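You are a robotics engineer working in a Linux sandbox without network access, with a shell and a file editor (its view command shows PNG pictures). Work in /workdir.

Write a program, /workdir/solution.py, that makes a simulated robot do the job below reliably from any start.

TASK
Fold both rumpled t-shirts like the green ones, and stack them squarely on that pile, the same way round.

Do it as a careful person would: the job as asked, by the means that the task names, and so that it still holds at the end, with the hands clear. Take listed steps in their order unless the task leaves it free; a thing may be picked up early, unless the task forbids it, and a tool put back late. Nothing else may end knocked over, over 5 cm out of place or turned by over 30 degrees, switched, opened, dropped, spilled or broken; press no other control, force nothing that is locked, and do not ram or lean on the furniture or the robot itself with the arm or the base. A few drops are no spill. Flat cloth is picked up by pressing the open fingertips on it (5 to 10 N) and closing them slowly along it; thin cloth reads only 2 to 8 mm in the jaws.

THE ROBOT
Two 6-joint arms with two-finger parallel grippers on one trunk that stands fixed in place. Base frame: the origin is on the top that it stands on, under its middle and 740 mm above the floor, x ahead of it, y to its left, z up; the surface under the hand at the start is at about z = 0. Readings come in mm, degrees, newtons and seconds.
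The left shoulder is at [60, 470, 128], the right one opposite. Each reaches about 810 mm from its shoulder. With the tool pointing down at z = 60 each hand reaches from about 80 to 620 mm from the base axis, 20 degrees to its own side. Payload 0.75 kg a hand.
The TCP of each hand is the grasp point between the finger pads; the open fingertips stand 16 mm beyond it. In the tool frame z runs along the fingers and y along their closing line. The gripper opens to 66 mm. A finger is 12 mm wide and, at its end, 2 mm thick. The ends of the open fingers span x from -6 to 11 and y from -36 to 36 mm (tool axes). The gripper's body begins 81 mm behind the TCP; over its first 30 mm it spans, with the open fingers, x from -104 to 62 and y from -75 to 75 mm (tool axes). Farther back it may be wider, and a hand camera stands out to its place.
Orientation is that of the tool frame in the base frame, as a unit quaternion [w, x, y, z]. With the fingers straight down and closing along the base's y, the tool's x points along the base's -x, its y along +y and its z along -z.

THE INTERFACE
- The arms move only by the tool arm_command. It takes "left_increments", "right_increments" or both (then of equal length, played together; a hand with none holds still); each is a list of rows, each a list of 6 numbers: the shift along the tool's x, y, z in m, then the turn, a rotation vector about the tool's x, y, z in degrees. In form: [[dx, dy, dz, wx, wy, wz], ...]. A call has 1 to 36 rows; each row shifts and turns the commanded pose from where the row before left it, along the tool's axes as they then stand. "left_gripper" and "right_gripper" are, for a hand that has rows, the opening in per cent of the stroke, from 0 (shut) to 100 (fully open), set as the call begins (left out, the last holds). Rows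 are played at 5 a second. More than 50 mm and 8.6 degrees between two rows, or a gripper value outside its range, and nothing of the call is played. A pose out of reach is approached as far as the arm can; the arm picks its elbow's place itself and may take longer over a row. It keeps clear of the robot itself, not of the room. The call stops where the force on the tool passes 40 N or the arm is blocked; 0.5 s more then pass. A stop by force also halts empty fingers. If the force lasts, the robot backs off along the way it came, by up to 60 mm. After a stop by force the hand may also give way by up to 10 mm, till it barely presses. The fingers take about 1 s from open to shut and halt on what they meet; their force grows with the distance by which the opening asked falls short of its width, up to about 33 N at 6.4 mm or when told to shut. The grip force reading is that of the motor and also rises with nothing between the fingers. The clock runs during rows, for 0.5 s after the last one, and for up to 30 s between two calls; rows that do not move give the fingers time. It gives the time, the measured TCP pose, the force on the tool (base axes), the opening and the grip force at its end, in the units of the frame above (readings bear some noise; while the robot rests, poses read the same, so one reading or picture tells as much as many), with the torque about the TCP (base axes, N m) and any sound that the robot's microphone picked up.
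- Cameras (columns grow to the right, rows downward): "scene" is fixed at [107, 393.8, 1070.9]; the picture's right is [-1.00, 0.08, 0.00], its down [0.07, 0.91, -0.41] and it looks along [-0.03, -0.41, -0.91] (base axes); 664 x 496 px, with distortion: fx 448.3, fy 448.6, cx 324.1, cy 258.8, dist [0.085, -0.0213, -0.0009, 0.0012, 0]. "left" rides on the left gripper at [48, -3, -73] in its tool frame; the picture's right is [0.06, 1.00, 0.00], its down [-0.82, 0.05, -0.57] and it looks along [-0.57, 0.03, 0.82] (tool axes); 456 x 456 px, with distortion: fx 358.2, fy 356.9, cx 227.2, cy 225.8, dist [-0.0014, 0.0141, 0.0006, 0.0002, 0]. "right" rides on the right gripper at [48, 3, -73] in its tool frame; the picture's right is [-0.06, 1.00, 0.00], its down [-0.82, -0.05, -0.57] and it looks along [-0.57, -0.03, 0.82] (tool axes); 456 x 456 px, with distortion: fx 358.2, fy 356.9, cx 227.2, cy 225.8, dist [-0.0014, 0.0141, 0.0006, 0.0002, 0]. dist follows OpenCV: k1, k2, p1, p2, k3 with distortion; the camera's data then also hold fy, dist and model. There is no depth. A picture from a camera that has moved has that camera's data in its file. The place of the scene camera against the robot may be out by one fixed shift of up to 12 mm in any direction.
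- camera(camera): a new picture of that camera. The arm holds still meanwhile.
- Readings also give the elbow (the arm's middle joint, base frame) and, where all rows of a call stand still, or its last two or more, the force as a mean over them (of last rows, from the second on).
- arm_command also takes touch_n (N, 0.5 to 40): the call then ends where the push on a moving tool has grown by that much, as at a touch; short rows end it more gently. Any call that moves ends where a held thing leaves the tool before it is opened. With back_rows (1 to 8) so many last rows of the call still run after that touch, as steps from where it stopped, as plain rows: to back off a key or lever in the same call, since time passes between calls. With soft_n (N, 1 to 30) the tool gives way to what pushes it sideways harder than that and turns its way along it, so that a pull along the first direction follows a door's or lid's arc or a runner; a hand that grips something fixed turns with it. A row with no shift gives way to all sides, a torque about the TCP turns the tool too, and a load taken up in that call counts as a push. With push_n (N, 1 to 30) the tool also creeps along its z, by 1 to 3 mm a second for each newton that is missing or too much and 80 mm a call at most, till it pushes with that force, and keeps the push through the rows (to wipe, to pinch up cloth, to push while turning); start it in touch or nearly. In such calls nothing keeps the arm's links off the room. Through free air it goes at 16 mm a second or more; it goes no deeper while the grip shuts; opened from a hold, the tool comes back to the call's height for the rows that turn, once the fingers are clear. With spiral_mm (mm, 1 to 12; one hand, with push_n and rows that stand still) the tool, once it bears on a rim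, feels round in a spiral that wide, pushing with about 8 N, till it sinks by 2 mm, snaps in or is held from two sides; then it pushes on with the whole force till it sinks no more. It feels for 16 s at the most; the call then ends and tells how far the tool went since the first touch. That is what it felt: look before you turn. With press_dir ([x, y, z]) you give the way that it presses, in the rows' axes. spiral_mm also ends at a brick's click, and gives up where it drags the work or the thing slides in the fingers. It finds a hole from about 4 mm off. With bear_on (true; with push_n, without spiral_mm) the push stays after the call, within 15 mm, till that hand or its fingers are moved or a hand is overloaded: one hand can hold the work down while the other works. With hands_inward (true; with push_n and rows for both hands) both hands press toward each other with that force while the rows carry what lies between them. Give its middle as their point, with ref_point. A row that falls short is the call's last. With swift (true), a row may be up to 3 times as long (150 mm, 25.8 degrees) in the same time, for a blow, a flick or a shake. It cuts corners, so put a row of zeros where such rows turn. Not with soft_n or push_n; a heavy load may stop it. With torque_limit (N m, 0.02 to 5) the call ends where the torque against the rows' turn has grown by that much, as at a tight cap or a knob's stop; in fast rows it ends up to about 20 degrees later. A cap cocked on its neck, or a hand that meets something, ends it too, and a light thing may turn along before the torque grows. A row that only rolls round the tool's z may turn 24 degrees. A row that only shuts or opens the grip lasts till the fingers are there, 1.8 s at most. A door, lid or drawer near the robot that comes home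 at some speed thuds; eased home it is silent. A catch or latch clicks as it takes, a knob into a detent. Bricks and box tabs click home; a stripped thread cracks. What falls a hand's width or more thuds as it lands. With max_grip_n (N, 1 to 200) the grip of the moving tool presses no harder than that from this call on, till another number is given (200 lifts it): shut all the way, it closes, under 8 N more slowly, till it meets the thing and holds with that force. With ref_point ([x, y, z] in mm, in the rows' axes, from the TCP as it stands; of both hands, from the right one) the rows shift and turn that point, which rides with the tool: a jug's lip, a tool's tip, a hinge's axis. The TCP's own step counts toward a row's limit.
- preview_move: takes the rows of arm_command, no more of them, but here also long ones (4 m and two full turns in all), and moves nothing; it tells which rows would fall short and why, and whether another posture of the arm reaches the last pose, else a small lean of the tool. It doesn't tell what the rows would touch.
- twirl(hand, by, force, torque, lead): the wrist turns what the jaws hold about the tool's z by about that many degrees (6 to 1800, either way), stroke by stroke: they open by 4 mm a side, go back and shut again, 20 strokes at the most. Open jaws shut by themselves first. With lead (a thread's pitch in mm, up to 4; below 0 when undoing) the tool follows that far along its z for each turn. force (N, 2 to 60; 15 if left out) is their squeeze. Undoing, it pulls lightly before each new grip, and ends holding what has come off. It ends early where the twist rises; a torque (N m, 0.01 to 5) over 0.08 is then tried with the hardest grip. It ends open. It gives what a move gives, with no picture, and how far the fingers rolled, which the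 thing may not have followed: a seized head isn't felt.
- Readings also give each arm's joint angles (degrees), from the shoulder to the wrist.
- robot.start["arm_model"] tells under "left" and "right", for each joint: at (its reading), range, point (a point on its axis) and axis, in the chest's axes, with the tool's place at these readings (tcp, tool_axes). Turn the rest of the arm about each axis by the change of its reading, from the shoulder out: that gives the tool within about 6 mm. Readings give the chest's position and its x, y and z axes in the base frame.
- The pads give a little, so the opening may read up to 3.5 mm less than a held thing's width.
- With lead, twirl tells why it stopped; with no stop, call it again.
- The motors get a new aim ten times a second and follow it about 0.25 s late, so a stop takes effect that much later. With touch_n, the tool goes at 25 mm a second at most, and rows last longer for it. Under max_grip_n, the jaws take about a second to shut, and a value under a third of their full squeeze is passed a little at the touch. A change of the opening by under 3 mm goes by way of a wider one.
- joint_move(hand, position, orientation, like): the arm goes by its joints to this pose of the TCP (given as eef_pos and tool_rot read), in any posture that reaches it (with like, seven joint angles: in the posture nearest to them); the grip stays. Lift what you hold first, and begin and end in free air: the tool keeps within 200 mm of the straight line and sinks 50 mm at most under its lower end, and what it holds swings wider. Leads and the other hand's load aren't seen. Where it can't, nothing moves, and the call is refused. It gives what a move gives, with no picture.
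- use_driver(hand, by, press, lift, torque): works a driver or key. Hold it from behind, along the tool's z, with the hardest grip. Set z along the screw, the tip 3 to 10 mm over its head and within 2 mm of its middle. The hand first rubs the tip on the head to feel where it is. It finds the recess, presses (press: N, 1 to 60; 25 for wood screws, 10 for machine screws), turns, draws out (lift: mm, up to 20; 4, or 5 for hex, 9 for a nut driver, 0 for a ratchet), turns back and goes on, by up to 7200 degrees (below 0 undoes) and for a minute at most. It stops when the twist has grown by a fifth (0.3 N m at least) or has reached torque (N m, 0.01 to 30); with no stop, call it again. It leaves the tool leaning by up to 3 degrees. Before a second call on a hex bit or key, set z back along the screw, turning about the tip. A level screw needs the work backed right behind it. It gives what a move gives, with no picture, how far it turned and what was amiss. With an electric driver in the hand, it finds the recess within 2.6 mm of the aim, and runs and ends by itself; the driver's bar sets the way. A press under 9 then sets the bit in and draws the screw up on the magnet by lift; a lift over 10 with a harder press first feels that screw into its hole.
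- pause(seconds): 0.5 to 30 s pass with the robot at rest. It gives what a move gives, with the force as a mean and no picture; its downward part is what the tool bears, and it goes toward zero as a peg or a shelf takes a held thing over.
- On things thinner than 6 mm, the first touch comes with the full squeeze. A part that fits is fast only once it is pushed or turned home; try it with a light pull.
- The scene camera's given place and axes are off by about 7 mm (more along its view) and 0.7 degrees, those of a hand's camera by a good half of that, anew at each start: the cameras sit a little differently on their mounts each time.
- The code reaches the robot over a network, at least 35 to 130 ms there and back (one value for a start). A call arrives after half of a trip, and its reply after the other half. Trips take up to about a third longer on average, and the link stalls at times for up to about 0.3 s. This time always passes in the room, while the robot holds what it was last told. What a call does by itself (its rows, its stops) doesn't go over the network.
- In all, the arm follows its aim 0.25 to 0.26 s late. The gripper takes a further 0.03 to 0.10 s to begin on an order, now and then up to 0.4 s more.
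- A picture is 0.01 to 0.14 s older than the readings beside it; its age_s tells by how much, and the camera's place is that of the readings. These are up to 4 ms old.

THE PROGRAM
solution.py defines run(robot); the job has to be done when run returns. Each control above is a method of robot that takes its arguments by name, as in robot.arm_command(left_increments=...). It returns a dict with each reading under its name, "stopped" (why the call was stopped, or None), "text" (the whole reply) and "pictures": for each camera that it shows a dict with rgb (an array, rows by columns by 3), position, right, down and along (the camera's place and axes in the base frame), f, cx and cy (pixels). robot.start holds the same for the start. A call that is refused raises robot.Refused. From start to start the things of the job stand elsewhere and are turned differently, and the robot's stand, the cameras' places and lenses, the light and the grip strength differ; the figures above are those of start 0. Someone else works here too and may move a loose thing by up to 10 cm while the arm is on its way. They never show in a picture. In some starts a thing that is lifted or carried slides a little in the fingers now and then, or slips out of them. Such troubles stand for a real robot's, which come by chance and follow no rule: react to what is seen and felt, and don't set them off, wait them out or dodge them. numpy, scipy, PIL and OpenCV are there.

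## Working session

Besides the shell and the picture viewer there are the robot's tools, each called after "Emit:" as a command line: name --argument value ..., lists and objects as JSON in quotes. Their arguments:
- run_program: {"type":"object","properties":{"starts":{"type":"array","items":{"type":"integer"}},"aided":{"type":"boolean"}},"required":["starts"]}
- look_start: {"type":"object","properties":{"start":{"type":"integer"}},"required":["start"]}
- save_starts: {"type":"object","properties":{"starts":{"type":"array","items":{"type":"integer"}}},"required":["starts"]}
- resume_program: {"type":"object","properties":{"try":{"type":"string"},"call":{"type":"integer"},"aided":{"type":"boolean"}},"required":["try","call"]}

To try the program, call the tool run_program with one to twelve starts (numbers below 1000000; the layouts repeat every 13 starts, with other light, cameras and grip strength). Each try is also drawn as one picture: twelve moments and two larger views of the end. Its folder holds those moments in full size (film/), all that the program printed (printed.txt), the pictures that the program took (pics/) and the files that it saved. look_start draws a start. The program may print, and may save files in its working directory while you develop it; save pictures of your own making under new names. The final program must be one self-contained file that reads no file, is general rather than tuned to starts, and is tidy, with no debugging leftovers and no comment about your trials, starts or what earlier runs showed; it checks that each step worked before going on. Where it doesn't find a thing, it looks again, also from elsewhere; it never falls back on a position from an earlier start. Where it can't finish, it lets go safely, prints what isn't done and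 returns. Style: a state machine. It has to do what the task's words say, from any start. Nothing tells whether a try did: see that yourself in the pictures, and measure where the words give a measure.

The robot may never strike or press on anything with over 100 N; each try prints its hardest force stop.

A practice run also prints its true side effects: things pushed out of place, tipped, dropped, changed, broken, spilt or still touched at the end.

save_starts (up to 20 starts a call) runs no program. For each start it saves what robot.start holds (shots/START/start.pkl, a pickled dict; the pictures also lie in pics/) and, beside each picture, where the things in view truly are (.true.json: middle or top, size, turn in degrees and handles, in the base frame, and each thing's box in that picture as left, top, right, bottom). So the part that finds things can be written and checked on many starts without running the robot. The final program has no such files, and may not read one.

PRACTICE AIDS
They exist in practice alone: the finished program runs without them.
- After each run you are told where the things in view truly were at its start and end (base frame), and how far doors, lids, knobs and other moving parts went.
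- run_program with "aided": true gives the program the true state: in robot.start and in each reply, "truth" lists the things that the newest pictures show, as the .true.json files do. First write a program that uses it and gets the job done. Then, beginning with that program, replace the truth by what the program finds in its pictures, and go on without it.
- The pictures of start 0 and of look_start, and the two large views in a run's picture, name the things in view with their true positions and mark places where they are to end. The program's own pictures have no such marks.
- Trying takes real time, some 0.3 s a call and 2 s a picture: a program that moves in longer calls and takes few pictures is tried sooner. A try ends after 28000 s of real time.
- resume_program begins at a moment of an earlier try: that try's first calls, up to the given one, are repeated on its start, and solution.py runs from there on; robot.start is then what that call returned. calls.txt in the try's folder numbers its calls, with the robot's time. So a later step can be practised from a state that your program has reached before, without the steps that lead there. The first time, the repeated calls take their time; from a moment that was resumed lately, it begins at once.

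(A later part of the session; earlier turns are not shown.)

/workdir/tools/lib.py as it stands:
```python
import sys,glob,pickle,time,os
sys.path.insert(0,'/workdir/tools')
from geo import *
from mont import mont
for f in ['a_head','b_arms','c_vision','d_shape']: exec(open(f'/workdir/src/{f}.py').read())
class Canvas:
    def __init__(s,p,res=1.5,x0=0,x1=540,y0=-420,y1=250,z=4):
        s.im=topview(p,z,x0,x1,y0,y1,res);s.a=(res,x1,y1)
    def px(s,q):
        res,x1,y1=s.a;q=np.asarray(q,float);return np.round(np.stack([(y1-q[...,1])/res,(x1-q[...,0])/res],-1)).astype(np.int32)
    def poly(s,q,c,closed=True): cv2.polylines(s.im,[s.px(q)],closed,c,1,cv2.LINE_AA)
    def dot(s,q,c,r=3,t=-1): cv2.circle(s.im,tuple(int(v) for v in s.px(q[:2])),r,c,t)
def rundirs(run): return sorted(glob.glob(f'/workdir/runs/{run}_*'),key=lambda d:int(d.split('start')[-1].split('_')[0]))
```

Emit:
run_program --starts '[36,37,38,39,40,41,42,43,44,45,46,47]' --aided true

```text
start 36: the program ran to its end; ended at 604 s after 414 calls; force stops 0; side effects: none; picture: runs/016_start36/film.png
truly, at the start (base frame, mm): yellow t-shirt middle [341.0, -380.0, 22.0], its own corners (two of the hem, then the upper outer ends) [[376.0, -366.0, 6.0], [393.0, -380.0, 2.0], [330.0, -325.0, 3.0], [403.0, -440.0, 1.0]], the middle of its top edge [296.0, -389.0, 4.0], 25% lying open; blue t-shirt middle [36.0, 264.0, 22.0], its own corners (two of the hem, then the upper outer ends) [[118.0, 289.0, 2.0], [22.0, 347.0, 1.0], [-32.0, 320.0, 1.0], [149.0, 222.0, 1.0]], the middle of its top edge [-25.0, 252.0, 2.0], 25% lying open; folded green t-shirt middle [350.0, 294.0, 30.0], turned 91.0 degrees; folded green t-shirt middle [344.0, 289.0, 10.0], turned 89.0 degrees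; red plug middle [292.0, -698.0, 7.0], turned 0.0 degrees; grey plug middle [433.0, -705.0, 6.0], turned 0.0 degrees; black plug middle [339.0, -740.0, 6.0], turned 0.0 degrees; blue plug middle [386.0, -730.0, 7.0], turned 0.0 degrees
truly, at the end (base frame, mm): yellow t-shirt middle [352.0, 298.0, 78.0], its own corners (two of the hem, then the upper outer ends) [[260.0, 286.0, 55.0], [292.0, 340.0, 65.0], [324.0, 271.0, 80.0], [343.0, 354.0, 85.0]], the middle of its top edge [264.0, 306.0, 57.0], 25% lying open; blue t-shirt middle [340.0, 279.0, 52.0], its own corners (two of the hem, then the upper outer ends) [[241.0, 264.0, 49.0], [261.0, 330.0, 49.0], [338.0, 305.0, 49.0], [368.0, 260.0, 46.0]], the middle of its top edge [246.0, 290.0, 45.0], 28% lying open; folded green t-shirt middle [331.0, 273.0, 30.0], turned 88.0 degrees; folded green t-shirt middle [330.0, 269.0, 10.0], turned 90.0 degrees; grey plug middle [433.0, -705.0, 6.0], turned 0.0 degrees; red plug middle [292.0, -698.0, 7.0], turned 0.0 degrees; blue plug middle [386.0, -730.0, 7.0], turned 0.0 degrees

start 37: the program ran to its end; ended at 702 s after 440 calls; force stops 1, the hardest at 40 N; side effects: none; picture: runs/016_start37/film.png
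truly, at the start (base frame, mm): yellow t-shirt middle [297.0, -391.0, 22.0], its own corners (two of the hem, then the upper outer ends) [[320.0, -361.0, 6.0], [342.0, -365.0, 2.0], [259.0, -349.0, 3.0], [382.0, -411.0, 1.0]], the middle of its top edge [263.0, -423.0, 4.0], 25% lying open; blue t-shirt middle [40.0, 232.0, 22.0], its own corners (two of the hem, then the upper outer ends) [[125.0, 253.0, 2.0], [32.0, 316.0, 1.0], [-24.0, 292.0, 1.0], [151.0, 184.0, 1.0]], the middle of its top edge [-20.0, 224.0, 2.0], 26% lying open; folded green t-shirt middle [350.0, 294.0, 30.0], turned 91.0 degrees; folded green t-shirt middle [344.0, 288.0, 10.0], turned 89.0 degrees; red plug middle [292.0, -699.0, 7.0], turned 0.0 degrees
truly, at the end (base frame, mm): yellow t-shirt middle [339.0, -500.0, 20.0], its own corners (two of the hem, then the upper outer ends) [[355.0, -475.0, 11.0], [372.0, -475.0, 2.0], [279.0, -433.0, 4.0], [416.0, -492.0, 1.0]], the middle of its top edge [293.0, -535.0, 5.0], 25% lying open; blue t-shirt middle [240.0, -78.0, 6.0], its own corners (two of the hem, then the upper outer ends) [[167.0, -276.0, 12.0], [351.0, -87.0, 2.0], [164.0, 164.0, 11.0], [396.0, -207.0, 6.0]], the middle of its top edge [340.0, 18.0, 2.0], 63% lying open; folded green t-shirt middle [348.0, 292.0, 30.0], turned 92.0 degrees; folded green t-shirt middle [342.0, 286.0, 10.0], turned 89.0 degrees; grey plug middle [433.0, -706.0, 6.0], turned 0.0 degrees; red plug middle [292.0, -699.0, 7.0], turned 0.0 degrees; blue plug middle [386.0, -731.0, 7.0], turned 0.0 degrees; black plug middle [339.0, -741.0, 6.0], turned 0.0 degrees
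Not done: only 0 of the 2 shirts folded and stacked.

start 38: the program ran to its end; ended at 683 s after 446 calls; force stops 0; side effects: none; picture: runs/016_start38/film.png
truly, at the start (base frame, mm): yellow t-shirt middle [340.0, -459.0, 22.0], its own corners (two of the hem, then the upper outer ends) [[365.0, -432.0, 6.0], [387.0, -437.0, 2.0], [306.0, -414.0, 3.0], [422.0, -487.0, 1.0]], the middle of its top edge [303.0, -487.0, 4.0], 25% lying open; blue t-shirt middle [26.0, 257.0, 22.0], its own corners (two of the hem, then the upper outer ends) [[108.0, 283.0, 2.0], [12.0, 340.0, 1.0], [-42.0, 313.0, 1.0], [139.0, 216.0, 1.0]], the middle of its top edge [-35.0, 245.0, 2.0], 26% lying open; folded green t-shirt middle [350.0, 294.0, 30.0], turned 91.0 degrees; folded green t-shirt middle [344.0, 288.0, 10.0], turned 89.0 degrees
truly, at the end (base frame, mm): yellow t-shirt middle [339.0, -459.0, 22.0], its own corners (two of the hem, then the upper outer ends) [[365.0, -432.0, 6.0], [387.0, -437.0, 2.0], [306.0, -414.0, 3.0], [422.0, -487.0, 1.0]], the middle of its top edge [303.0, -487.0, 4.0], 25% lying open; blue t-shirt middle [342.0, 299.0, 56.0], its own corners (two of the hem, then the upper outer ends) [[266.0, 234.0, 48.0], [258.0, 328.0, 48.0], [320.0, 269.0, 60.0], [327.0, 299.0, 53.0]], the middle of its top edge [255.0, 288.0, 43.0], 26% lying open; folded green t-shirt middle [346.0, 288.0, 30.0], turned 95.0 degrees; folded green t-shirt middle [340.0, 282.0, 10.0], turned 92.0 degrees; grey plug middle [433.0, -706.0, 6.0], turned 0.0 degrees; red plug middle [292.0, -699.0, 7.0], turned 0.0 degrees; blue plug middle [386.0, -731.0, 7.0], turned 0.0 degrees; black plug middle [339.0, -741.0, 6.0], turned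 0.0 degrees
Not done: only 1 of the 2 shirts folded and stacked.

start 39: the program ran to its end; ended at 688 s after 472 calls; force stops 2, the hardest at 45 N; side effects: none; picture: runs/016_start39/film.png
truly, at the start (base frame, mm): yellow t-shirt middle [265.0, -373.0, 22.0], its own corners (two of the hem, then the upper outer ends) [[300.0, -359.0, 6.0], [317.0, -372.0, 2.0], [253.0, -318.0, 3.0], [328.0, -432.0, 1.0]], the middle of its top edge [220.0, -383.0, 4.0], 25% lying open; blue t-shirt middle [33.0, 242.0, 22.0], its own corners (two of the hem, then the upper outer ends) [[116.0, 265.0, 2.0], [22.0, 325.0, 1.0], [-33.0, 300.0, 1.0], [145.0, 197.0, 1.0]], the middle of its top edge [-28.0, 232.0, 2.0], 25% lying open; folded green t-shirt middle [350.0, 294.0, 30.0], turned 91.0 degrees; folded green t-shirt middle [344.0, 288.0, 10.0], turned 89.0 degrees; red plug middle [292.0, -699.0, 7.0], turned 0.0 degrees; grey plug middle [433.0, -706.0, 6.0], turned 0.0 degrees; blue plug middle [386.0, -731.0, 7.0], turned 0.0 degrees; black plug middle [339.0, -741.0, 6.0], turned 0.0 degrees
truly, at the end (base frame, mm): yellow t-shirt middle [362.0, -473.0, 19.0], its own corners (two of the hem, then the upper outer ends) [[389.0, -457.0, 7.0], [404.0, -470.0, 2.0], [360.0, -404.0, 4.0], [412.0, -524.0, 1.0]], the middle of its top edge [303.0, -471.0, 4.0], 26% lying open; blue t-shirt middle [257.0, -122.0, 7.0], its own corners (two of the hem, then the upper outer ends) [[81.0, -209.0, 16.0], [61.0, -132.0, 18.0], [345.0, -108.0, 14.0], [331.0, -137.0, 35.0]], the middle of its top edge [425.0, -77.0, 2.0], 58% lying open; folded green t-shirt middle [349.0, 295.0, 30.0], turned 91.0 degrees; folded green t-shirt middle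 [343.0, 289.0, 10.0], turned 88.0 degrees; grey plug middle [433.0, -706.0, 6.0], turned 0.0 degrees; red plug middle [292.0, -699.0, 7.0], turned 0.0 degrees; blue plug middle [386.0, -731.0, 7.0], turned 0.0 degrees
Not done: only 0 of the 2 shirts folded and stacked.

start 40: the program ran to its end; ended at 708 s after 465 calls; force stops 0; side effects: none; picture: runs/016_start40/film.png
truly, at the start (base frame, mm): yellow t-shirt middle [287.0, -356.0, 22.0], its own corners (two of the hem, then the upper outer ends) [[317.0, -332.0, 6.0], [337.0, -341.0, 2.0], [261.0, -305.0, 3.0], [364.0, -396.0, 1.0]], the middle of its top edge [246.0, -377.0, 4.0], 25% lying open; blue t-shirt middle [74.0, 215.0, 22.0], its own corners (two of the hem, then the upper outer ends) [[157.0, 189.0, 2.0], [110.0, 291.0, 1.0], [51.0, 300.0, 1.0], [143.0, 116.0, 1.0]], the middle of its top edge [18.0, 240.0, 2.0], 26% lying open; folded green t-shirt middle [350.0, 294.0, 30.0], turned 91.0 degrees; folded green t-shirt middle [344.0, 289.0, 10.0], turned 89.0 degrees
truly, at the end (base frame, mm): yellow t-shirt middle [375.0, -479.0, 19.0], its own corners (two of the hem, then the upper outer ends) [[394.0, -461.0, 12.0], [410.0, -468.0, 2.0], [310.0, -357.0, 7.0], [451.0, -505.0, 1.0]], the middle of its top edge [312.0, -498.0, 5.0], 27% lying open; blue t-shirt middle [250.0, 12.0, 6.0], its own corners (two of the hem, then the upper outer ends) [[352.0, -201.0, 2.0], [92.0, -154.0, 2.0], [91.0, 115.0, 8.0], [446.0, 82.0, 10.0]], the middle of its top edge [273.0, 176.0, 14.0], 87% lying open; folded green t-shirt middle [341.0, 271.0, 30.0], turned 97.0 degrees; folded green t-shirt middle [337.0, 266.0, 10.0], turned 93.0 degrees; red plug middle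 [292.0, -698.0, 7.0], turned 0.0 degrees; blue plug middle [386.0, -730.0, 7.0], turned 0.0 degrees; black plug middle [339.0, -740.0, 6.0], turned 0.0 degrees
Not done: only 0 of the 2 shirts folded and stacked.

start 41: the program ran to its end; ended at 693 s after 472 calls; force stops 0; side effects: none; picture: runs/016_start41/film.png
truly, at the start (base frame, mm): yellow t-shirt middle [377.0, -374.0, 22.0], its own corners (two of the hem, then the upper outer ends) [[409.0, -353.0, 6.0], [428.0, -363.0, 2.0], [355.0, -322.0, 3.0], [451.0, -420.0, 1.0]], the middle of its top edge [335.0, -393.0, 4.0], 25% lying open; blue t-shirt middle [82.0, 243.0, 22.0], its own corners (two of the hem, then the upper outer ends) [[167.0, 226.0, 2.0], [110.0, 322.0, 1.0], [49.0, 324.0, 1.0], [163.0, 153.0, 1.0]], the middle of its top edge [24.0, 261.0, 2.0], 25% lying open; folded green t-shirt middle [350.0, 294.0, 30.0], turned 91.0 degrees; folded green t-shirt middle [344.0, 289.0, 10.0], turned 89.0 degrees
truly, at the end (base frame, mm): yellow t-shirt middle [241.0, 2.0, 12.0], its own corners (two of the hem, then the upper outer ends) [[352.0, -126.0, 2.0], [169.0, -208.0, 2.0], [346.0, 9.0, 4.0], [309.0, 142.0, 7.0]], the middle of its top edge [264.0, 136.0, 7.0], 51% lying open; blue t-shirt middle [355.0, 294.0, 54.0], its own corners (two of the hem, then the upper outer ends) [[263.0, 249.0, 46.0], [250.0, 327.0, 51.0], [390.0, 292.0, 46.0], [358.0, 320.0, 57.0]], the middle of its top edge [276.0, 311.0, 53.0], 28% lying open; folded green t-shirt middle [341.0, 284.0, 30.0], turned 96.0 degrees; folded green t-shirt middle [336.0, 277.0, 10.0], turned 94.0 degrees; red plug middle [292.0, -698.0, 7.0], turned 0.0 degrees
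Not done: only 1 of the 2 shirts folded and stacked.

start 42: the program ran to its end; ended at 684 s after 465 calls; force stops 1, the hardest at 40 N; side effects: none; picture: runs/016_start42/film.png
truly, at the start (base frame, mm): yellow t-shirt middle [385.0, -447.0, 22.0], its own corners (two of the hem, then the upper outer ends) [[417.0, -427.0, 6.0], [436.0, -437.0, 2.0], [364.0, -395.0, 3.0], [458.0, -494.0, 1.0]], the middle of its top edge [342.0, -465.0, 4.0], 25% lying open; blue t-shirt middle [88.0, 241.0, 22.0], its own corners (two of the hem, then the upper outer ends) [[175.0, 244.0, 2.0], [97.0, 325.0, 1.0], [38.0, 314.0, 1.0], [186.0, 171.0, 1.0]], the middle of its top edge [27.0, 246.0, 2.0], 25% lying open; folded green t-shirt middle [350.0, 294.0, 30.0], turned 91.0 degrees; folded green t-shirt middle [344.0, 288.0, 10.0], turned 89.0 degrees; red plug middle [292.0, -699.0, 7.0], turned 0.0 degrees; grey plug middle [433.0, -706.0, 6.0], turned 0.0 degrees; blue plug middle [386.0, -731.0, 7.0], turned 0.0 degrees; black plug middle [339.0, -741.0, 6.0], turned 0.0 degrees
truly, at the end (base frame, mm): yellow t-shirt middle [385.0, -447.0, 22.0], its own corners (two of the hem, then the upper outer ends) [[417.0, -427.0, 6.0], [436.0, -437.0, 2.0], [364.0, -395.0, 3.0], [458.0, -494.0, 1.0]], the middle of its top edge [342.0, -465.0, 4.0], 25% lying open; blue t-shirt middle [210.0, 8.0, 7.0], its own corners (two of the hem, then the upper outer ends) [[157.0, -184.0, 18.0], [212.0, -174.0, 10.0], [182.0, 105.0, 13.0], [228.0, 106.0, 25.0]], the middle of its top edge [237.0, 178.0, 2.0], 55% lying open; folded green t-shirt middle [349.0, 294.0, 30.0], turned 91.0 degrees; folded green t-shirt middle [343.0, 289.0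, 10.0], turned 88.0 degrees; grey plug middle [433.0, -706.0, 6.0], turned 0.0 degrees; red plug middle [292.0, -699.0, 7.0], turned 0.0 degrees; blue plug middle [386.0, -731.0, 7.0], turned 0.0 degrees; black plug middle [339.0, -741.0, 6.0], turned 0.0 degrees
Not done: only 0 of the 2 shirts folded and stacked.

start 43: the program ran to its end; ended at 691 s after 434 calls; force stops 1, the hardest at 40 N; side effects: none; picture: runs/016_start43/film.png
truly, at the start (base frame, mm): yellow t-shirt middle [330.0, -370.0, 22.0], its own corners (two of the hem, then the upper outer ends) [[353.0, -340.0, 6.0], [375.0, -343.0, 2.0], [292.0, -329.0, 3.0], [415.0, -389.0, 1.0]], the middle of its top edge [297.0, -402.0, 4.0], 25% lying open; blue t-shirt middle [41.0, 238.0, 22.0], its own corners (two of the hem, then the upper outer ends) [[127.0, 253.0, 2.0], [38.0, 322.0, 1.0], [-19.0, 302.0, 1.0], [148.0, 183.0, 1.0]], the middle of its top edge [-20.0, 234.0, 2.0], 25% lying open; folded green t-shirt middle [350.0, 294.0, 30.0], turned 91.0 degrees; folded green t-shirt middle [344.0, 289.0, 10.0], turned 89.0 degrees
truly, at the end (base frame, mm): yellow t-shirt middle [276.0, -28.0, 7.0], its own corners (two of the hem, then the upper outer ends) [[351.0, 10.0, 2.0], [165.0, 175.0, 2.0], [449.0, 90.0, 8.0], [169.0, -256.0, 5.0]], the middle of its top edge [376.0, -133.0, 2.0], 67% lying open; blue t-shirt middle [352.0, 273.0, 53.0], its own corners (two of the hem, then the upper outer ends) [[266.0, 230.0, 52.0], [267.0, 325.0, 52.0], [367.0, 266.0, 45.0], [361.0, 204.0, 47.0]], the middle of its top edge [257.0, 268.0, 48.0], 29% lying open; folded green t-shirt middle [349.0, 294.0, 30.0], turned 92.0 degrees; folded green t-shirt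 middle [342.0, 287.0, 10.0], turned 90.0 degrees; grey plug middle [433.0, -705.0, 6.0], turned 0.0 degrees; red plug middle [292.0, -698.0, 7.0], turned 0.0 degrees; blue plug middle [386.0, -730.0, 7.0], turned 0.0 degrees; black plug middle [339.0, -740.0, 6.0], turned 0.0 degrees
Not done: only 1 of the 2 shirts folded and stacked.

start 44: the program ran to its end; ended at 692 s after 498 calls; force stops 1, the hardest at 40 N; side effects: none; picture: runs/016_start44/film.png
truly, at the start (base frame, mm): yellow t-shirt middle [312.0, -364.0, 22.0], its own corners (two of the hem, then the upper outer ends) [[346.0, -347.0, 6.0], [364.0, -359.0, 2.0], [296.0, -310.0, 3.0], [380.0, -418.0, 1.0]], the middle of its top edge [268.0, -378.0, 4.0], 25% lying open; blue t-shirt middle [85.0, 235.0, 22.0], its own corners (two of the hem, then the upper outer ends) [[172.0, 228.0, 2.0], [104.0, 318.0, 1.0], [44.0, 313.0, 1.0], [175.0, 154.0, 1.0]], the middle of its top edge [25.0, 248.0, 2.0], 25% lying open; folded green t-shirt middle [350.0, 294.0, 30.0], turned 91.0 degrees; folded green t-shirt middle [344.0, 289.0, 10.0], turned 89.0 degrees
truly, at the end (base frame, mm): yellow t-shirt middle [354.0, -469.0, 19.0], its own corners (two of the hem, then the upper outer ends) [[383.0, -449.0, 9.0], [400.0, -458.0, 2.0], [338.0, -400.0, 2.0], [420.0, -514.0, 1.0]], the middle of its top edge [298.0, -478.0, 4.0], 26% lying open; blue t-shirt middle [304.0, -151.0, 30.0], its own corners (two of the hem, then the upper outer ends) [[309.0, -150.0, 77.0], [182.0, -164.0, 2.0], [287.0, -101.0, 29.0], [306.0, -142.0, 18.0]], the middle of its top edge [365.0, -123.0, 17.0], 18% lying open; folded green t-shirt middle [348.0, 295.0, 30.0], turned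 92.0 degrees; folded green t-shirt middle [342.0, 289.0, 10.0], turned 89.0 degrees; red plug middle [292.0, -698.0, 7.0], turned 0.0 degrees; blue plug middle [386.0, -730.0, 7.0], turned 0.0 degrees; black plug middle [339.0, -740.0, 6.0], turned 0.0 degrees
Not done: only 0 of the 2 shirts folded and stacked.

start 45: the program ran to its end; ended at 683 s after 441 calls; force stops 1, the hardest at 48 N; side effects: none; picture: runs/016_start45/film.png
truly, at the start (base frame, mm): yellow t-shirt middle [303.0, -458.0, 22.0], its own corners (two of the hem, then the upper outer ends) [[337.0, -441.0, 6.0], [355.0, -454.0, 2.0], [289.0, -403.0, 3.0], [369.0, -514.0, 1.0]], the middle of its top edge [259.0, -470.0, 4.0], 25% lying open; blue t-shirt middle [86.0, 204.0, 22.0], its own corners (two of the hem, then the upper outer ends) [[170.0, 183.0, 2.0], [118.0, 282.0, 1.0], [58.0, 287.0, 1.0], [161.0, 110.0, 1.0]], the middle of its top edge [29.0, 226.0, 2.0], 26% lying open; folded green t-shirt middle [350.0, 294.0, 30.0], turned 91.0 degrees; folded green t-shirt middle [344.0, 289.0, 10.0], turned 89.0 degrees
truly, at the end (base frame, mm): yellow t-shirt middle [305.0, -75.0, 5.0], its own corners (two of the hem, then the upper outer ends) [[101.0, -211.0, 2.0], [128.0, 69.0, 1.0], [418.0, 127.0, 13.0], [405.0, -271.0, 13.0]], the middle of its top edge [478.0, -80.0, 2.0], 91% lying open; blue t-shirt middle [367.0, 291.0, 55.0], its own corners (two of the hem, then the upper outer ends) [[279.0, 243.0, 54.0], [290.0, 357.0, 60.0], [379.0, 271.0, 45.0], [406.0, 296.0, 53.0]], the middle of its top edge [278.0, 285.0, 48.0], 27% lying open; folded green t-shirt middle [349.0, 295.0, 30.0], turned 91.0 degrees; folded green t-shirt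 middle [343.0, 289.0, 10.0], turned 89.0 degrees
Not done: only 1 of the 2 shirts folded and stacked.

start 46: the program ran to its end; ended at 688 s after 431 calls; force stops 1, the hardest at 40 N; side effects: none; picture: runs/016_start46/film.png
truly, at the start (base frame, mm): yellow t-shirt middle [319.0, -372.0, 22.0], its own corners (two of the hem, then the upper outer ends) [[351.0, -351.0, 6.0], [370.0, -361.0, 2.0], [297.0, -320.0, 3.0], [392.0, -418.0, 1.0]], the middle of its top edge [277.0, -391.0, 4.0], 25% lying open; blue t-shirt middle [73.0, 216.0, 22.0], its own corners (two of the hem, then the upper outer ends) [[157.0, 193.0, 2.0], [106.0, 293.0, 1.0], [46.0, 300.0, 1.0], [147.0, 120.0, 1.0]], the middle of its top edge [16.0, 239.0, 2.0], 26% lying open; folded green t-shirt middle [350.0, 294.0, 30.0], turned 91.0 degrees; folded green t-shirt middle [344.0, 288.0, 10.0], turned 89.0 degrees
truly, at the end (base frame, mm): yellow t-shirt middle [353.0, -455.0, 20.0], its own corners (two of the hem, then the upper outer ends) [[375.0, -437.0, 12.0], [392.0, -446.0, 2.0], [299.0, -336.0, 2.0], [422.0, -480.0, 1.0]], the middle of its top edge [292.0, -471.0, 5.0], 27% lying open; blue t-shirt middle [289.0, -104.0, 14.0], its own corners (two of the hem, then the upper outer ends) [[195.0, -170.0, 13.0], [199.0, -86.0, 13.0], [266.0, -58.0, 14.0], [352.0, -117.0, 9.0]], the middle of its top edge [206.0, -134.0, 6.0], 29% lying open; folded green t-shirt middle [349.0, 295.0, 30.0], turned 91.0 degrees; folded green t-shirt middle [343.0, 289.0, 10.0], turned 88.0 degrees
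Not done: only 0 of the 2 shirts folded and stacked.

start 47: the program ran to its end; ended at 698 s after 462 calls; force stops 0; side effects: none; picture: runs/016_start47/film.png
truly, at the start (base frame, mm): yellow t-shirt middle [277.0, -397.0, 22.0], its own corners (two of the hem, then the upper outer ends) [[314.0, -389.0, 6.0], [328.0, -405.0, 2.0], [274.0, -341.0, 3.0], [330.0, -466.0, 1.0]], the middle of its top edge [231.0, -400.0, 4.0], 25% lying open; blue t-shirt middle [83.0, 235.0, 22.0], its own corners (two of the hem, then the upper outer ends) [[169.0, 243.0, 2.0], [88.0, 319.0, 1.0], [29.0, 305.0, 1.0], [185.0, 170.0, 1.0]], the middle of its top edge [22.0, 237.0, 2.0], 26% lying open; folded green t-shirt middle [350.0, 294.0, 30.0], turned 91.0 degrees; folded green t-shirt middle [344.0, 288.0, 10.0], turned 89.0 degrees
truly, at the end (base frame, mm): yellow t-shirt middle [335.0, -467.0, 21.0], its own corners (two of the hem, then the upper outer ends) [[359.0, -444.0, 12.0], [373.0, -458.0, 2.0], [321.0, -386.0, 2.0], [383.0, -511.0, 1.0]], the middle of its top edge [272.0, -465.0, 4.0], 26% lying open; blue t-shirt middle [232.0, 18.0, 7.0], its own corners (two of the hem, then the upper outer ends) [[251.0, -176.0, 18.0], [108.0, -173.0, 2.0], [76.0, 84.0, 32.0], [302.0, 113.0, 4.0]], the middle of its top edge [264.0, 190.0, 2.0], 70% lying open; folded green t-shirt middle [348.0, 295.0, 30.0], turned 92.0 degrees; folded green t-shirt middle [342.0, 290.0, 10.0], turned 89.0 degrees; red plug middle [292.0, -699.0, 7.0], turned 0.0 degrees
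Not done: only 0 of the 2 shirts folded and stacked.
```

```bash
cd /workdir; cat tools/states.py; python tools/states.py 016 | cut -c1-900; grep -h SETBACK runs/016_*/log.txt | sed 's/^\[ *[0-9]*\] //' | cut -c1-110 | sort | uniq -c | sort -rn
```

```text
import sys,glob,re
for d in sorted(glob.glob(f'/workdir/runs/{sys.argv[1]}_*'),key=lambda d:int(d.split('start')[-1].split('_')[0])):
    out=[];n=0
    for l in open(d+'/log.txt'):
        m=re.search(r'#(\d+) ',l)
        if m: n=int(m.group(1))
        if 'STATE' in l:
            s=l.split()[-1]
            if s not in('survey','measure_pile','next_shirt','assess'): out.append(f'{s}@{n}')
        if 'SETBACK' in l or 'CRASH' in l: out.append('!'+l[16:110].strip())
        if 'MOVED' in l: out.append('M?')
    print(d.split('_',1)[-1],l[:7],' '.join(out))
start36 [ 4288] make_room@16 make_room@27 unfurl@30 !Missed('a hand caught no cloth') recover@47 unfurl@54 open_out@76 open_out@93 spread@109 fold_side@128 fold_side@145 swing_strip@163 fold_in_half@174 stack@193 check_stack@222 make_room@225 unfurl@227 open_out@260 spread@276 open_out@276 spread@292 fold_side@311 fold_side@328 swing_strip@346 fold_in_half@357 stack@376 check_stack@407 finish@412
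start37 [ 4700] make_room@16 make_room@27 unfurl@30 open_out@63 unfurl@63 !Missed('the shirt has been moved') recover@75 unfurl@82 open_out@115 open_out@132 spread@148 fold_side@167 fold_side@184 swing_strip@202 fold_in_half@213 stack@232 !Blocked('stopped in row 3 (right hand): the force on the tool passed its limit at 40 N (the re recover@245 stack@248 check_stack@277 unfurl@284 open_out@322 open_out@339 spread@355 open_out@355 spread@371 open_out@390 spread@406 open_out@406 unfurl@406 finish@438
start38 [ 5004] make_room@16 unfurl@19 open_out@53 open_out@70 spread@86 open_out@105 !Setback('the cloth slipped from the left hand') recover@114 unfurl@121 open_out@165 open_out@181 open_out@197 spread@213 open_out@232 spread@248 open_out@267 unfurl@267 open_out@290 spread@306 spread@325 fold_side@345 fold_side@362 swing_strip@380 fold_in_half@391 stack@410 check_stack@439 finish@444
start39 [ 5089] make_room@14 make_room@25 unfurl@28 open_out@61 spread@77 open_out@96 spread@112 !Blocked('stopped in row 13 (left hand): the force on the tool passed its limit at 40 N (the re recover@120 !Blocked('stopped in row 5 (right hand): the force on the tool passed its limit at 45 N (the re recover@122 unfurl@128 open_out@161 open_out@177 spread@193 fold_side@212 fold_side@229 swing_strip@248 fold_in_half@258 stack@277 check_stack@306 unfurl@315 open_out@353 open_out@369 spread@385 spread@404 fold_side@423 fold_side@440 swing_strip@459 finish@470
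start40 [ 4804] make_room@16 make_room@27 unfurl@30 open_out@64 open_out@81 spread@98 fold_side@117 fold_side@134 swing_strip@152 fold_in_half@163 !Missed('a hand caught no cloth') recover@176 fold_in_half@179 stack@199 check_stack@228 unfurl@237 open_out@275 open_out@292 open_out@308 spread@324 fold_side@343 fold_side@360 swing_strip@378 fold_in_half@389 stack@409 unfurl@413 spread@446 finish@463
start41 [ 5130] make_room@14 make_room@25 unfurl@28 open_out@61 spread@77 fold_side@96 fold_side@113 swing_strip@131 fold_in_half@141 stack@160 check_stack@189 make_room@192 unfurl@194 open_out@227 spread@244 spread@263 spread@282 open_out@301 spread@317 fold_side@336 fold_side@353 swing_strip@371 fold_in_half@382 stack@401 check_stack@430 unfurl@437 finish@470
start42 [ 5007] make_room@16 unfurl@19 open_out@52 open_out@68 spread@84 fold_side@103 fold_side@120 swing_strip@138 fold_in_half@148 stack@167 unfurl@171 open_out@204 spread@220 fold_side@239 fold_side@256 swing_strip@274 fold_in_half@284 stack@303 unfurl@307 !Blocked('stopped in row 5 (left hand): the force on the tool passed its limit at 40 N (the rea recover@321 unfurl@328 open_out@361 open_out@377 open_out@393 spread@409 fold_side@428 fold_side@445 finish@463
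start43 [ 5164] make_room@16 make_room@27 unfurl@30 open_out@63 open_out@79 unfurl@95 open_out@129 open_out@146 spread@162 open_out@181 spread@197 fold_side@216 fold_side@233 swing_strip@251 fold_in_half@262 stack@281 check_stack@310 make_room@313 unfurl@315 open_out@360 open_out@376 unfurl@376 !Blocked('stopped in row 1 (right hand): the force on the tool passed its limit at 40 N (the re recover@382 open_out@387 unfurl@387 open_out@420 !Missed('a hand caught no cloth') recover@429 finish@432
start44 [ 4983] make_room@16 make_room@27 unfurl@30 open_out@64 open_out@80 open_out@96 spread@113 fold_side@132 fold_side@149 swing_strip@167 fold_in_half@177 stack@196 unfurl@200 open_out@233 spread@249 spread@268 spread@287 fold_side@306 fold_side@323 swing_strip@341 fold_in_half@352 !Missed('a hand caught no cloth') recover@365 fold_in_half@368 stack@387 unfurl@391 open_out@425 spread@441 fold_side@460 fold_side@477 !Setback('the shirt does not lie where it was spread') recover@479 open_out@484 unfurl@484 !Blocked('stopped in row 13 (right hand): the force on the tool passed its limit at 40 N (the r recover@492 finish@496
start45 [ 4781] make_room@14 unfurl@17 unfurl@51 unfurl@74 unfurl@97 !Blocked('stopped in row 3 (right hand): the force on the tool passed its limit at 48 N (the re recover@104 unfurl@109 unfurl@132 open_out@167 open_out@184 spread@200 open_out@219 spread@235 fold_side@254 fold_side@271 swing_strip@289 fold_in_half@300 stack@319 check_stack@348 make_room@353 unfurl@355 open_out@389 spread@405 open_out@424 finish@440
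start46 [ 4768] make_room@14 make_room@25 unfurl@28 open_out@61 open_out@77 spread@94 open_out@113 spread@129 open_out@129 spread@145 open_out@145 unfurl@145 open_out@180 open_out@196 spread@213 open_out@213 spread@230 open_out@230 spread@246 open_out@246 unfurl@246 open_out@280 open_out@296 spread@313 open_out@313 !Blocked('stopped in row 4 (left hand): the held thing left the tool; the commanded pose is now recover@322 spread@327 fold_side@346 fold_side@363 swing_strip@381 fold_in_half@392 stack@412 !Blocked('stopped in row 3 (right hand): the force on the tool passed its limit at 40 N (the re recover@426 finish@429
start47 [ 4862] make_room@14 make_room@25 unfurl@28 open_out@61 open_out@78 unfurl@78 !Missed('the shirt has been moved') recover@89 unfurl@96 open_out@130 open_out@147 spread@163 fold_side@182 fold_side@200 swing_strip@218 fold_in_half@229 stack@248 unfurl@252 unfurl@285 open_out@319 spread@336 spread@355 spread@374 !Missed('a hand caught no cloth') recover@384 spread@389 open_out@408 spread@424 fold_side@443 finish@460
      5 SETBACK Missed('a hand caught no cloth')
      2 SETBACK Missed('the shirt has been moved')
      2 SETBACK Blocked('stopped in row 3 (right hand): the force on the tool passed its limit at 40 N (the readings a
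      1 SETBACK Setback('the shirt does not lie where it was spread')
      1 SETBACK Setback('the cloth slipped from the left hand')
      1 SETBACK Blocked('stopped in row 5 (right hand): the force on the tool passed its limit at 45 N (the readings a
      1 SETBACK Blocked('stopped in row 5 (left hand): the force on the tool passed its limit at 40 N (the readings ar
      1 SETBACK Blocked('stopped in row 4 (left hand): the held thing left the tool; the commanded pose is now the mea
      1 SETBACK Blocked('stopped in row 3 (right hand): the force on the tool passed its limit at 48 N (the readings a
      1 SETBACK Blocked('stopped in row 13 (right hand): the force on the tool passed its limit at 40 N (the readings 
      1 SETBACK Blocked('stopped in row 13 (left hand): the force on the tool passed its limit at 40 N (the readings a
      1 SETBACK Blocked('stopped in row 1 (right hand): the force on the tool passed its limit at 40 N (the readings a
```

```bash
cd /workdir && for s in 36 37 38 39 40 41 42 43 44 45 46 47; do echo == $s; awk '/#[0-9]+ /{match($0,/#[0-9]+/);n=substr($0,RSTART,RLENGTH)} /\] (pile|packet|stacked|half) /{print n, substr($0,9)}' runs/016_start$s/log.txt | cut -c1-170; done; cat tools/seq.py tools/pk.py tools/raw.py
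```

```text
== 36
#16 pile [353.4, 304.5] 177.71 [189.1, 171.3] top 36.06 off [-4.4, -8.9] near [370.8, 305.1] map [354.6, 298.9] [-17.4, -1.3]
#185 half -190.66 199.79 14.0 drawn 165.37 -16.69 {'left': [158.0, 65.0], 'right': [159.0, -65.0]}
#195 pile again [-1.6, 0.9] [188.8, 171.4]
#197 packet [287.2, -116.9] -165.29 [185.2, 180.6] 7.37 0.99 None
#225 stacked [11.6, 12.4] 2.26 [184.4, 180.1] 12.48 0.98 None
#368 half -190.04 204.62 14.0 drawn 160.16 9.11 {'left': [160.0, 61.0], 'right': [156.0, -66.0]}
#380 pile again [-4.3, -3.3] [185.8, 180.7]
#382 packet [272.7, -84.0] -157.89 [186.4, 166.3] 7.38 0.97 None
#412 stacked [1.7, -5.3] -1.46 [177.4, 164.9] 10.67 0.98 None
== 37
#16 pile [350.7, 296.9] 178.89 [188.0, 172.7] top 35.75 off [2.8, 3.5] near [368.2, 299.5] map [389.7, 325.9] [-17.4, -2.9]
#224 half -188.12 197.78 16.14 drawn 161.16 4.95 {'left': [147.0, 70.0], 'right': [155.0, -70.0]}
#234 pile again [-1.1, 1.0] [188.3, 172.8]
#236 packet [279.1, -96.6] -165.1 [185.4, 179.4] 9.34 0.98 None
#250 pile again [-1.1, 0.6] [187.6, 173.0]
#252 packet [279.6, -101.7] -163.49 [187.3, 173.1] 10.56 0.97 None
#280 stacked [1.3, 5.2] -5.35 [187.6, 184.2] 14.48 0.98 is not folded square
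== 38
#16 pile [348.9, 313.8] -177.93 [185.2, 168.2] top 36.67 off [4.6, -21.0] near [366.7, 314.1] map [358.3, 277.2] [-17.8, 0.3]
#402 half -191.39 202.85 14.0 drawn 151.8 12.13 {'left': [158.0, 63.0], 'right': [159.0, -60.0]}
#412 pile again [-1.3, 1.1] [185.3, 167.7]
#414 packet [260.9, -85.7] -158.51 [183.1, 171.7] 9.5 0.98 None
#444 stacked [12.2, -1.9] 3.95 [176.7, 176.4] 11.0 0.98 None
== 39
#14 pile [347.1, 289.7] -176.66 [186.5, 171.9] top 38.07 off [2.0, 7.4] near [364.4, 294.2] map [356.6, 304.3] [-17.5, -3.6]
#269 half -186.19 198.16 14.66 drawn 158.81 -2.8 {'left': [151.0, 63.0], 'right': [158.0, -66.0]}
#279 pile again [-1.2, 0.4] [187.9, 172.1]
#281 packet [287.8, -102.2] -167.83 [181.6, 190.3] 4.86 0.98 None
#311 stacked [-6.0, 14.5] 2.49 [179.2, 193.7] 10.47 0.98 does not lie squarely on the pile
== 40
#16 pile [350.3, 304.5] 178.56 [187.8, 171.9] top 35.88 off [3.4, -5.4] near [368.0, 305.7] map None [-17.7, -1.6]
#191 half -186.21 197.57 17.75 drawn 148.9 9.56 {'left': [152.0, 57.0], 'right': [160.0, -56.0]}
#201 pile again [-1.4, 0.9] [187.4, 172.5]
#203 packet [274.6, -87.8] -159.18 [183.4, 166.0] 6.59 0.98 None
#233 stacked [6.5, 20.8] 5.47 [186.0, 168.0] 5.54 0.99 does not lie squarely on the pile
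#401 half -187.07 199.03 15.43 drawn 152.88 -3.25 {'left': [158.0, 58.0], 'right': [155.0, -64.0]}
#411 pile again [-7.5, -21.3] [187.5, 170.8]
#413 packet [275.5, -102.5] -159.9 [182.1, 180.3] 5.12 0.97 does not show its front in the middle
== 41
#14 pile [355.3, 296.0] 178.23 [188.8, 171.9] top 35.77 off [-9.8, 2.2] near [371.3, 297.8] map [367.8, 293.1] [-15.9, -2.4]
#152 half -190.85 200.3 14.0 drawn 163.21 -4.93 {'left': [163.0, 62.0], 'right': [155.0, -64.0]}
#162 pile again [-2.5, 1.2] [188.9, 172.2]
#164 packet [286.7, -104.0] -169.25 [192.9, 171.6] 4.73 0.99 None
#192 stacked [7.0, -3.0] -2.88 [182.4, 182.6] 12.12 0.95 None
#393 half -189.95 199.06 14.5 drawn 165.66 14.31 {'left': [156.0, 69.0], 'right': [147.0, -69.0]}
#403 pile again [-0.2, 0.1] [182.2, 182.8]
#405 packet [290.5, -79.7] -165.74 [184.0, 172.8] 4.44 0.97 None
#435 stacked [3.1, -12.0] -1.35 [173.0, 177.7] 9.72 0.97 is not the size of the green ones
== 42
#16 pile [349.6, 296.2] 178.86 [187.6, 173.1] top 35.97 off [6.2, 4.7] near [367.2, 298.7] map [391.9, 311.4] [-17.6, -2.8]
#159 half -189.5 198.97 14.0 drawn 162.47 -6.51 {'left': [155.0, 71.0], 'right': [151.0, -70.0]}
#169 pile again [-1.3, 0.5] [188.8, 173.3]
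#171 packet [282.3, -106.6] -163.99 [181.2, 179.8] 8.12 0.99 does not show its front in the middle
#295 half -187.77 198.23 15.28 drawn 164.91 -7.66 {'left': [152.0, 68.0], 'right': [154.0, -65.0]}
#305 pile again [-1.3, 0.6] [188.3, 173.3]
#307 packet [286.9, -100.9] -166.35 [182.7, 180.9] 8.48 0.99 does not show its front in the middle
== 43
#16 pile [351.7, 290.4] 177.38 [187.6, 172.9] top 36.17 off [-2.5, 14.6] near [368.6, 293.5] map [369.9, 302.5] [-16.7, -3.8]
#273 half -191.27 201.85 14.0 drawn 159.36 3.19 {'left': [159.0, 64.0], 'right': [156.0, -66.0]}
#283 pile again [-0.8, 1.9] [187.7, 172.9]
#285 packet [280.6, -93.2] -164.17 [184.3, 191.0] 4.29 0.99 None
#313 stacked [6.6, 15.1] 2.62 [186.7, 184.2] 8.59 0.98 None
== 44
#16 pile [358.3, 308.2] 178.82 [187.4, 167.7] top 36.76 off [-10.6, -23.3] near [373.9, 307.4] map [377.0, 300.8] [-15.7, 0.5]
#188 half -186.95 198.15 15.69 drawn 148.86 -23.8 {'left': [165.0, 49.0], 'right': [156.0, -55.0]}
#198 pile again [-2.2, 0.9] [186.5, 166.8]
#200 packet [289.2, -117.3] -168.25 [189.2, 176.9] 4.21 0.99 does not show its front in the middle
#379 half -187.99 197.07 15.73 drawn 152.43 -3.15 {'left': [153.0, 64.0], 'right': [144.0, -64.0]}
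#389 pile again [-2.9, 0.4] [186.0, 167.3]
#391 packet [301.9, -83.2] -159.64 [173.9, 186.6] 7.6 0.98 does not show its front in the middle
== 45
#14 pile [353.8, 291.8] -176.92 [188.9, 171.9] top 36.17 off [-4.1, -0.6] near [369.9, 295.3] map [370.1, 307.6] [-16.3, -2.6]
#311 half -189.24 201.16 14.0 drawn 156.51 -6.33 {'left': [155.0, 64.0], 'right': [154.0, -67.0]}
#321 pile again [-2.0, 0.8] [189.2, 171.9]
#323 packet [279.9, -101.5] -164.2 [182.6, 184.8] 4.95 0.97 None
#353 stacked [-8.6, 5.2] 3.92 [176.7, 185.0] 11.02 0.97 None
== 46
#14 pile [353.2, 288.0] -178.37 [188.5, 172.1] top 37.06 off [-3.0, 6.1] near [369.4, 291.9] map [379.3, 296.9] [-16.3, -3.4]
#404 half -192.6 206.26 14.0 drawn 161.2 -7.04 {'left': [164.0, 69.0], 'right': [152.0, -73.0]}
#414 pile again [-1.3, 1.0] [187.8, 171.8]
#416 packet [286.5, -112.2] -168.04 [197.1, 187.9] 5.05 0.97 None
== 47
#14 pile [359.2, 291.6] 179.07 [186.2, 168.8] top 35.67 off [-10.1, 0.7] near [374.7, 293.3] map [370.3, 295.9] [-15.5, -1.9]
#240 half -187.95 197.28 14.0 drawn 157.21 2.93 {'left': [155.0, 62.0], 'right': [151.0, -66.0]}
#250 pile again [-1.7, 1.1] [186.1, 168.5]
#252 packet [281.3, -92.9] -161.19 [177.8, 168.2] 8.7 0.99 does not show its front in the middle
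# scene pictures that precede log lines matching a pattern; one row per start
exec(open('/workdir/tools/lib.py').read())
import re
run,pat=sys.argv[1],sys.argv[2];kw=eval('dict('+(sys.argv[3] if len(sys.argv)>3 else '')+')')
only=kw.pop('only',None);cols=kw.pop('cols',6);rows=kw.pop('rows',True);sl=kw.pop('sl',slice(None));ims=[];lab=[]
kw={**dict(res=2.0,x0=30,x1=530,y0=-360,y1=230),**kw}
for d in rundirs(run):
    st=int(d.split('start')[-1].split('_')[0])
    if only and st not in only: continue
    last=None;got=[]
    for l in open(d+'/log.txt'):
        m=re.search(r'#(\d+) pic scene',l)
        if m: last=int(m.group(1))
        if re.search(pat,l) and last and last not in got: got.append(last)
    got=got[sl]
    if rows: got=got[:cols]
    for n in got:
        r=pickle.load(open(f'{d}/rec/{n:03d}_scene.pkl','rb'));c=Canvas(r['pictures']['scene'],**kw);ims.append(c.im);lab.append(f'    s{st} #{n}')
    while rows and got and len(ims)%cols: ims.append(ims[-1]*0);lab.append('')
mont(ims,'/workdir/pics/m1.png',cols,1,lab)
# pk.py RUN STATE 'slice' size [only]: pictures taken within a state, one row per start
exec(open('/workdir/tools/lib.py').read())
import re
run,state,idx,size=sys.argv[1],sys.argv[2],eval(sys.argv[3]),int(sys.argv[4]);only=eval(sys.argv[5]) if len(sys.argv)>5 else None
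C=np.array(eval(os.environ.get('C','300,120,80')),float);R=float(os.environ.get('R',330));ims=[];lab=[]
for d in rundirs(run):
    st=int(d.split('start')[-1].split('_')[0])
    if only and st not in only: continue
    groups=[];on=False
    for l in open(d+'/log.txt'):
        if 'STATE' in l:
            on=l.split()[-1]==state
            if on: groups.append([])
        m=re.search(r'#(\d+) pic (\w+)',l)
        if m and on: groups[-1].append((int(m.group(1)),m.group(2)))
    for g in groups:
        if len(g)<2 and len(idx)>1: continue
        for i in idx:
            if i>=len(g) or -i>len(g): ims.append(np.zeros((size,size,3),np.uint8));lab.append('');continue
            n,cam=g[i];p=pickle.load(open(f'{d}/rec/{n:03d}_{cam}.pkl','rb'))['pictures'][cam];im=p['rgb'][:,:,::-1].copy()
            if cam=='scene':
                c=project(p,C);r=int(R*p['f']/((C-p['position'])@p['along']));im=cv2.getRectSubPix(im,(2*r,2*r),(float(c[0]),float(c[1])))
            ims.append(cv2.resize(im,(size,size),interpolation=cv2.INTER_CUBIC if im.shape[0]<size else cv2.INTER_AREA));lab.append(f's{st} #{n}{cam[0]}')
mont(ims,'/workdir/pics/m1.png',int(os.environ.get('COLS',len(idx))),1,lab)
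# raw.py out cols size run_start:n,n,... ; scene pictures are cropped round the given 3-D point (env C) with half size R
exec(open('/workdir/tools/lib.py').read())
cols,size=int(sys.argv[1]),int(sys.argv[2]);C=np.array(eval(os.environ.get('C','300,120,80')),float);R=float(os.environ.get('R',330));ims=[];lab=[]
for a in sys.argv[3:]:
    d,ns=a.split(':');run,st=d.split('_')
    for n in ns.split(','):
        f=glob.glob(f'/workdir/runs/{run}_start{st}*/rec/{int(n):03d}_*.pkl');f=[x for x in f if x.split('start')[1].split('/')[0].split('_')[0]==st][0];cam=f.split('_')[-1][:-4];p=pickle.load(open(f,'rb'))['pictures'][cam];im=p['rgb'][:,:,::-1].copy()
        if cam=='scene':
            c=project(p,C);r=int(R*p['f']/((C-p['position'])@p['along']));im=cv2.getRectSubPix(im,(2*r,2*r),(float(c[0]),float(c[1])))
        ims.append(cv2.resize(im,(size,size),interpolation=cv2.INTER_CUBIC));lab.append(f's{st} #{n}')
mont(ims,'/workdir/pics/m1.png',cols,1,lab)
```

```bash
cd /workdir && python tools/seq.py 016 '\] packet ' 'cols=6,res=1.0,rows=False,x0=150,x1=420,y0=-235,y1=35'
```

```text
(no output)
```

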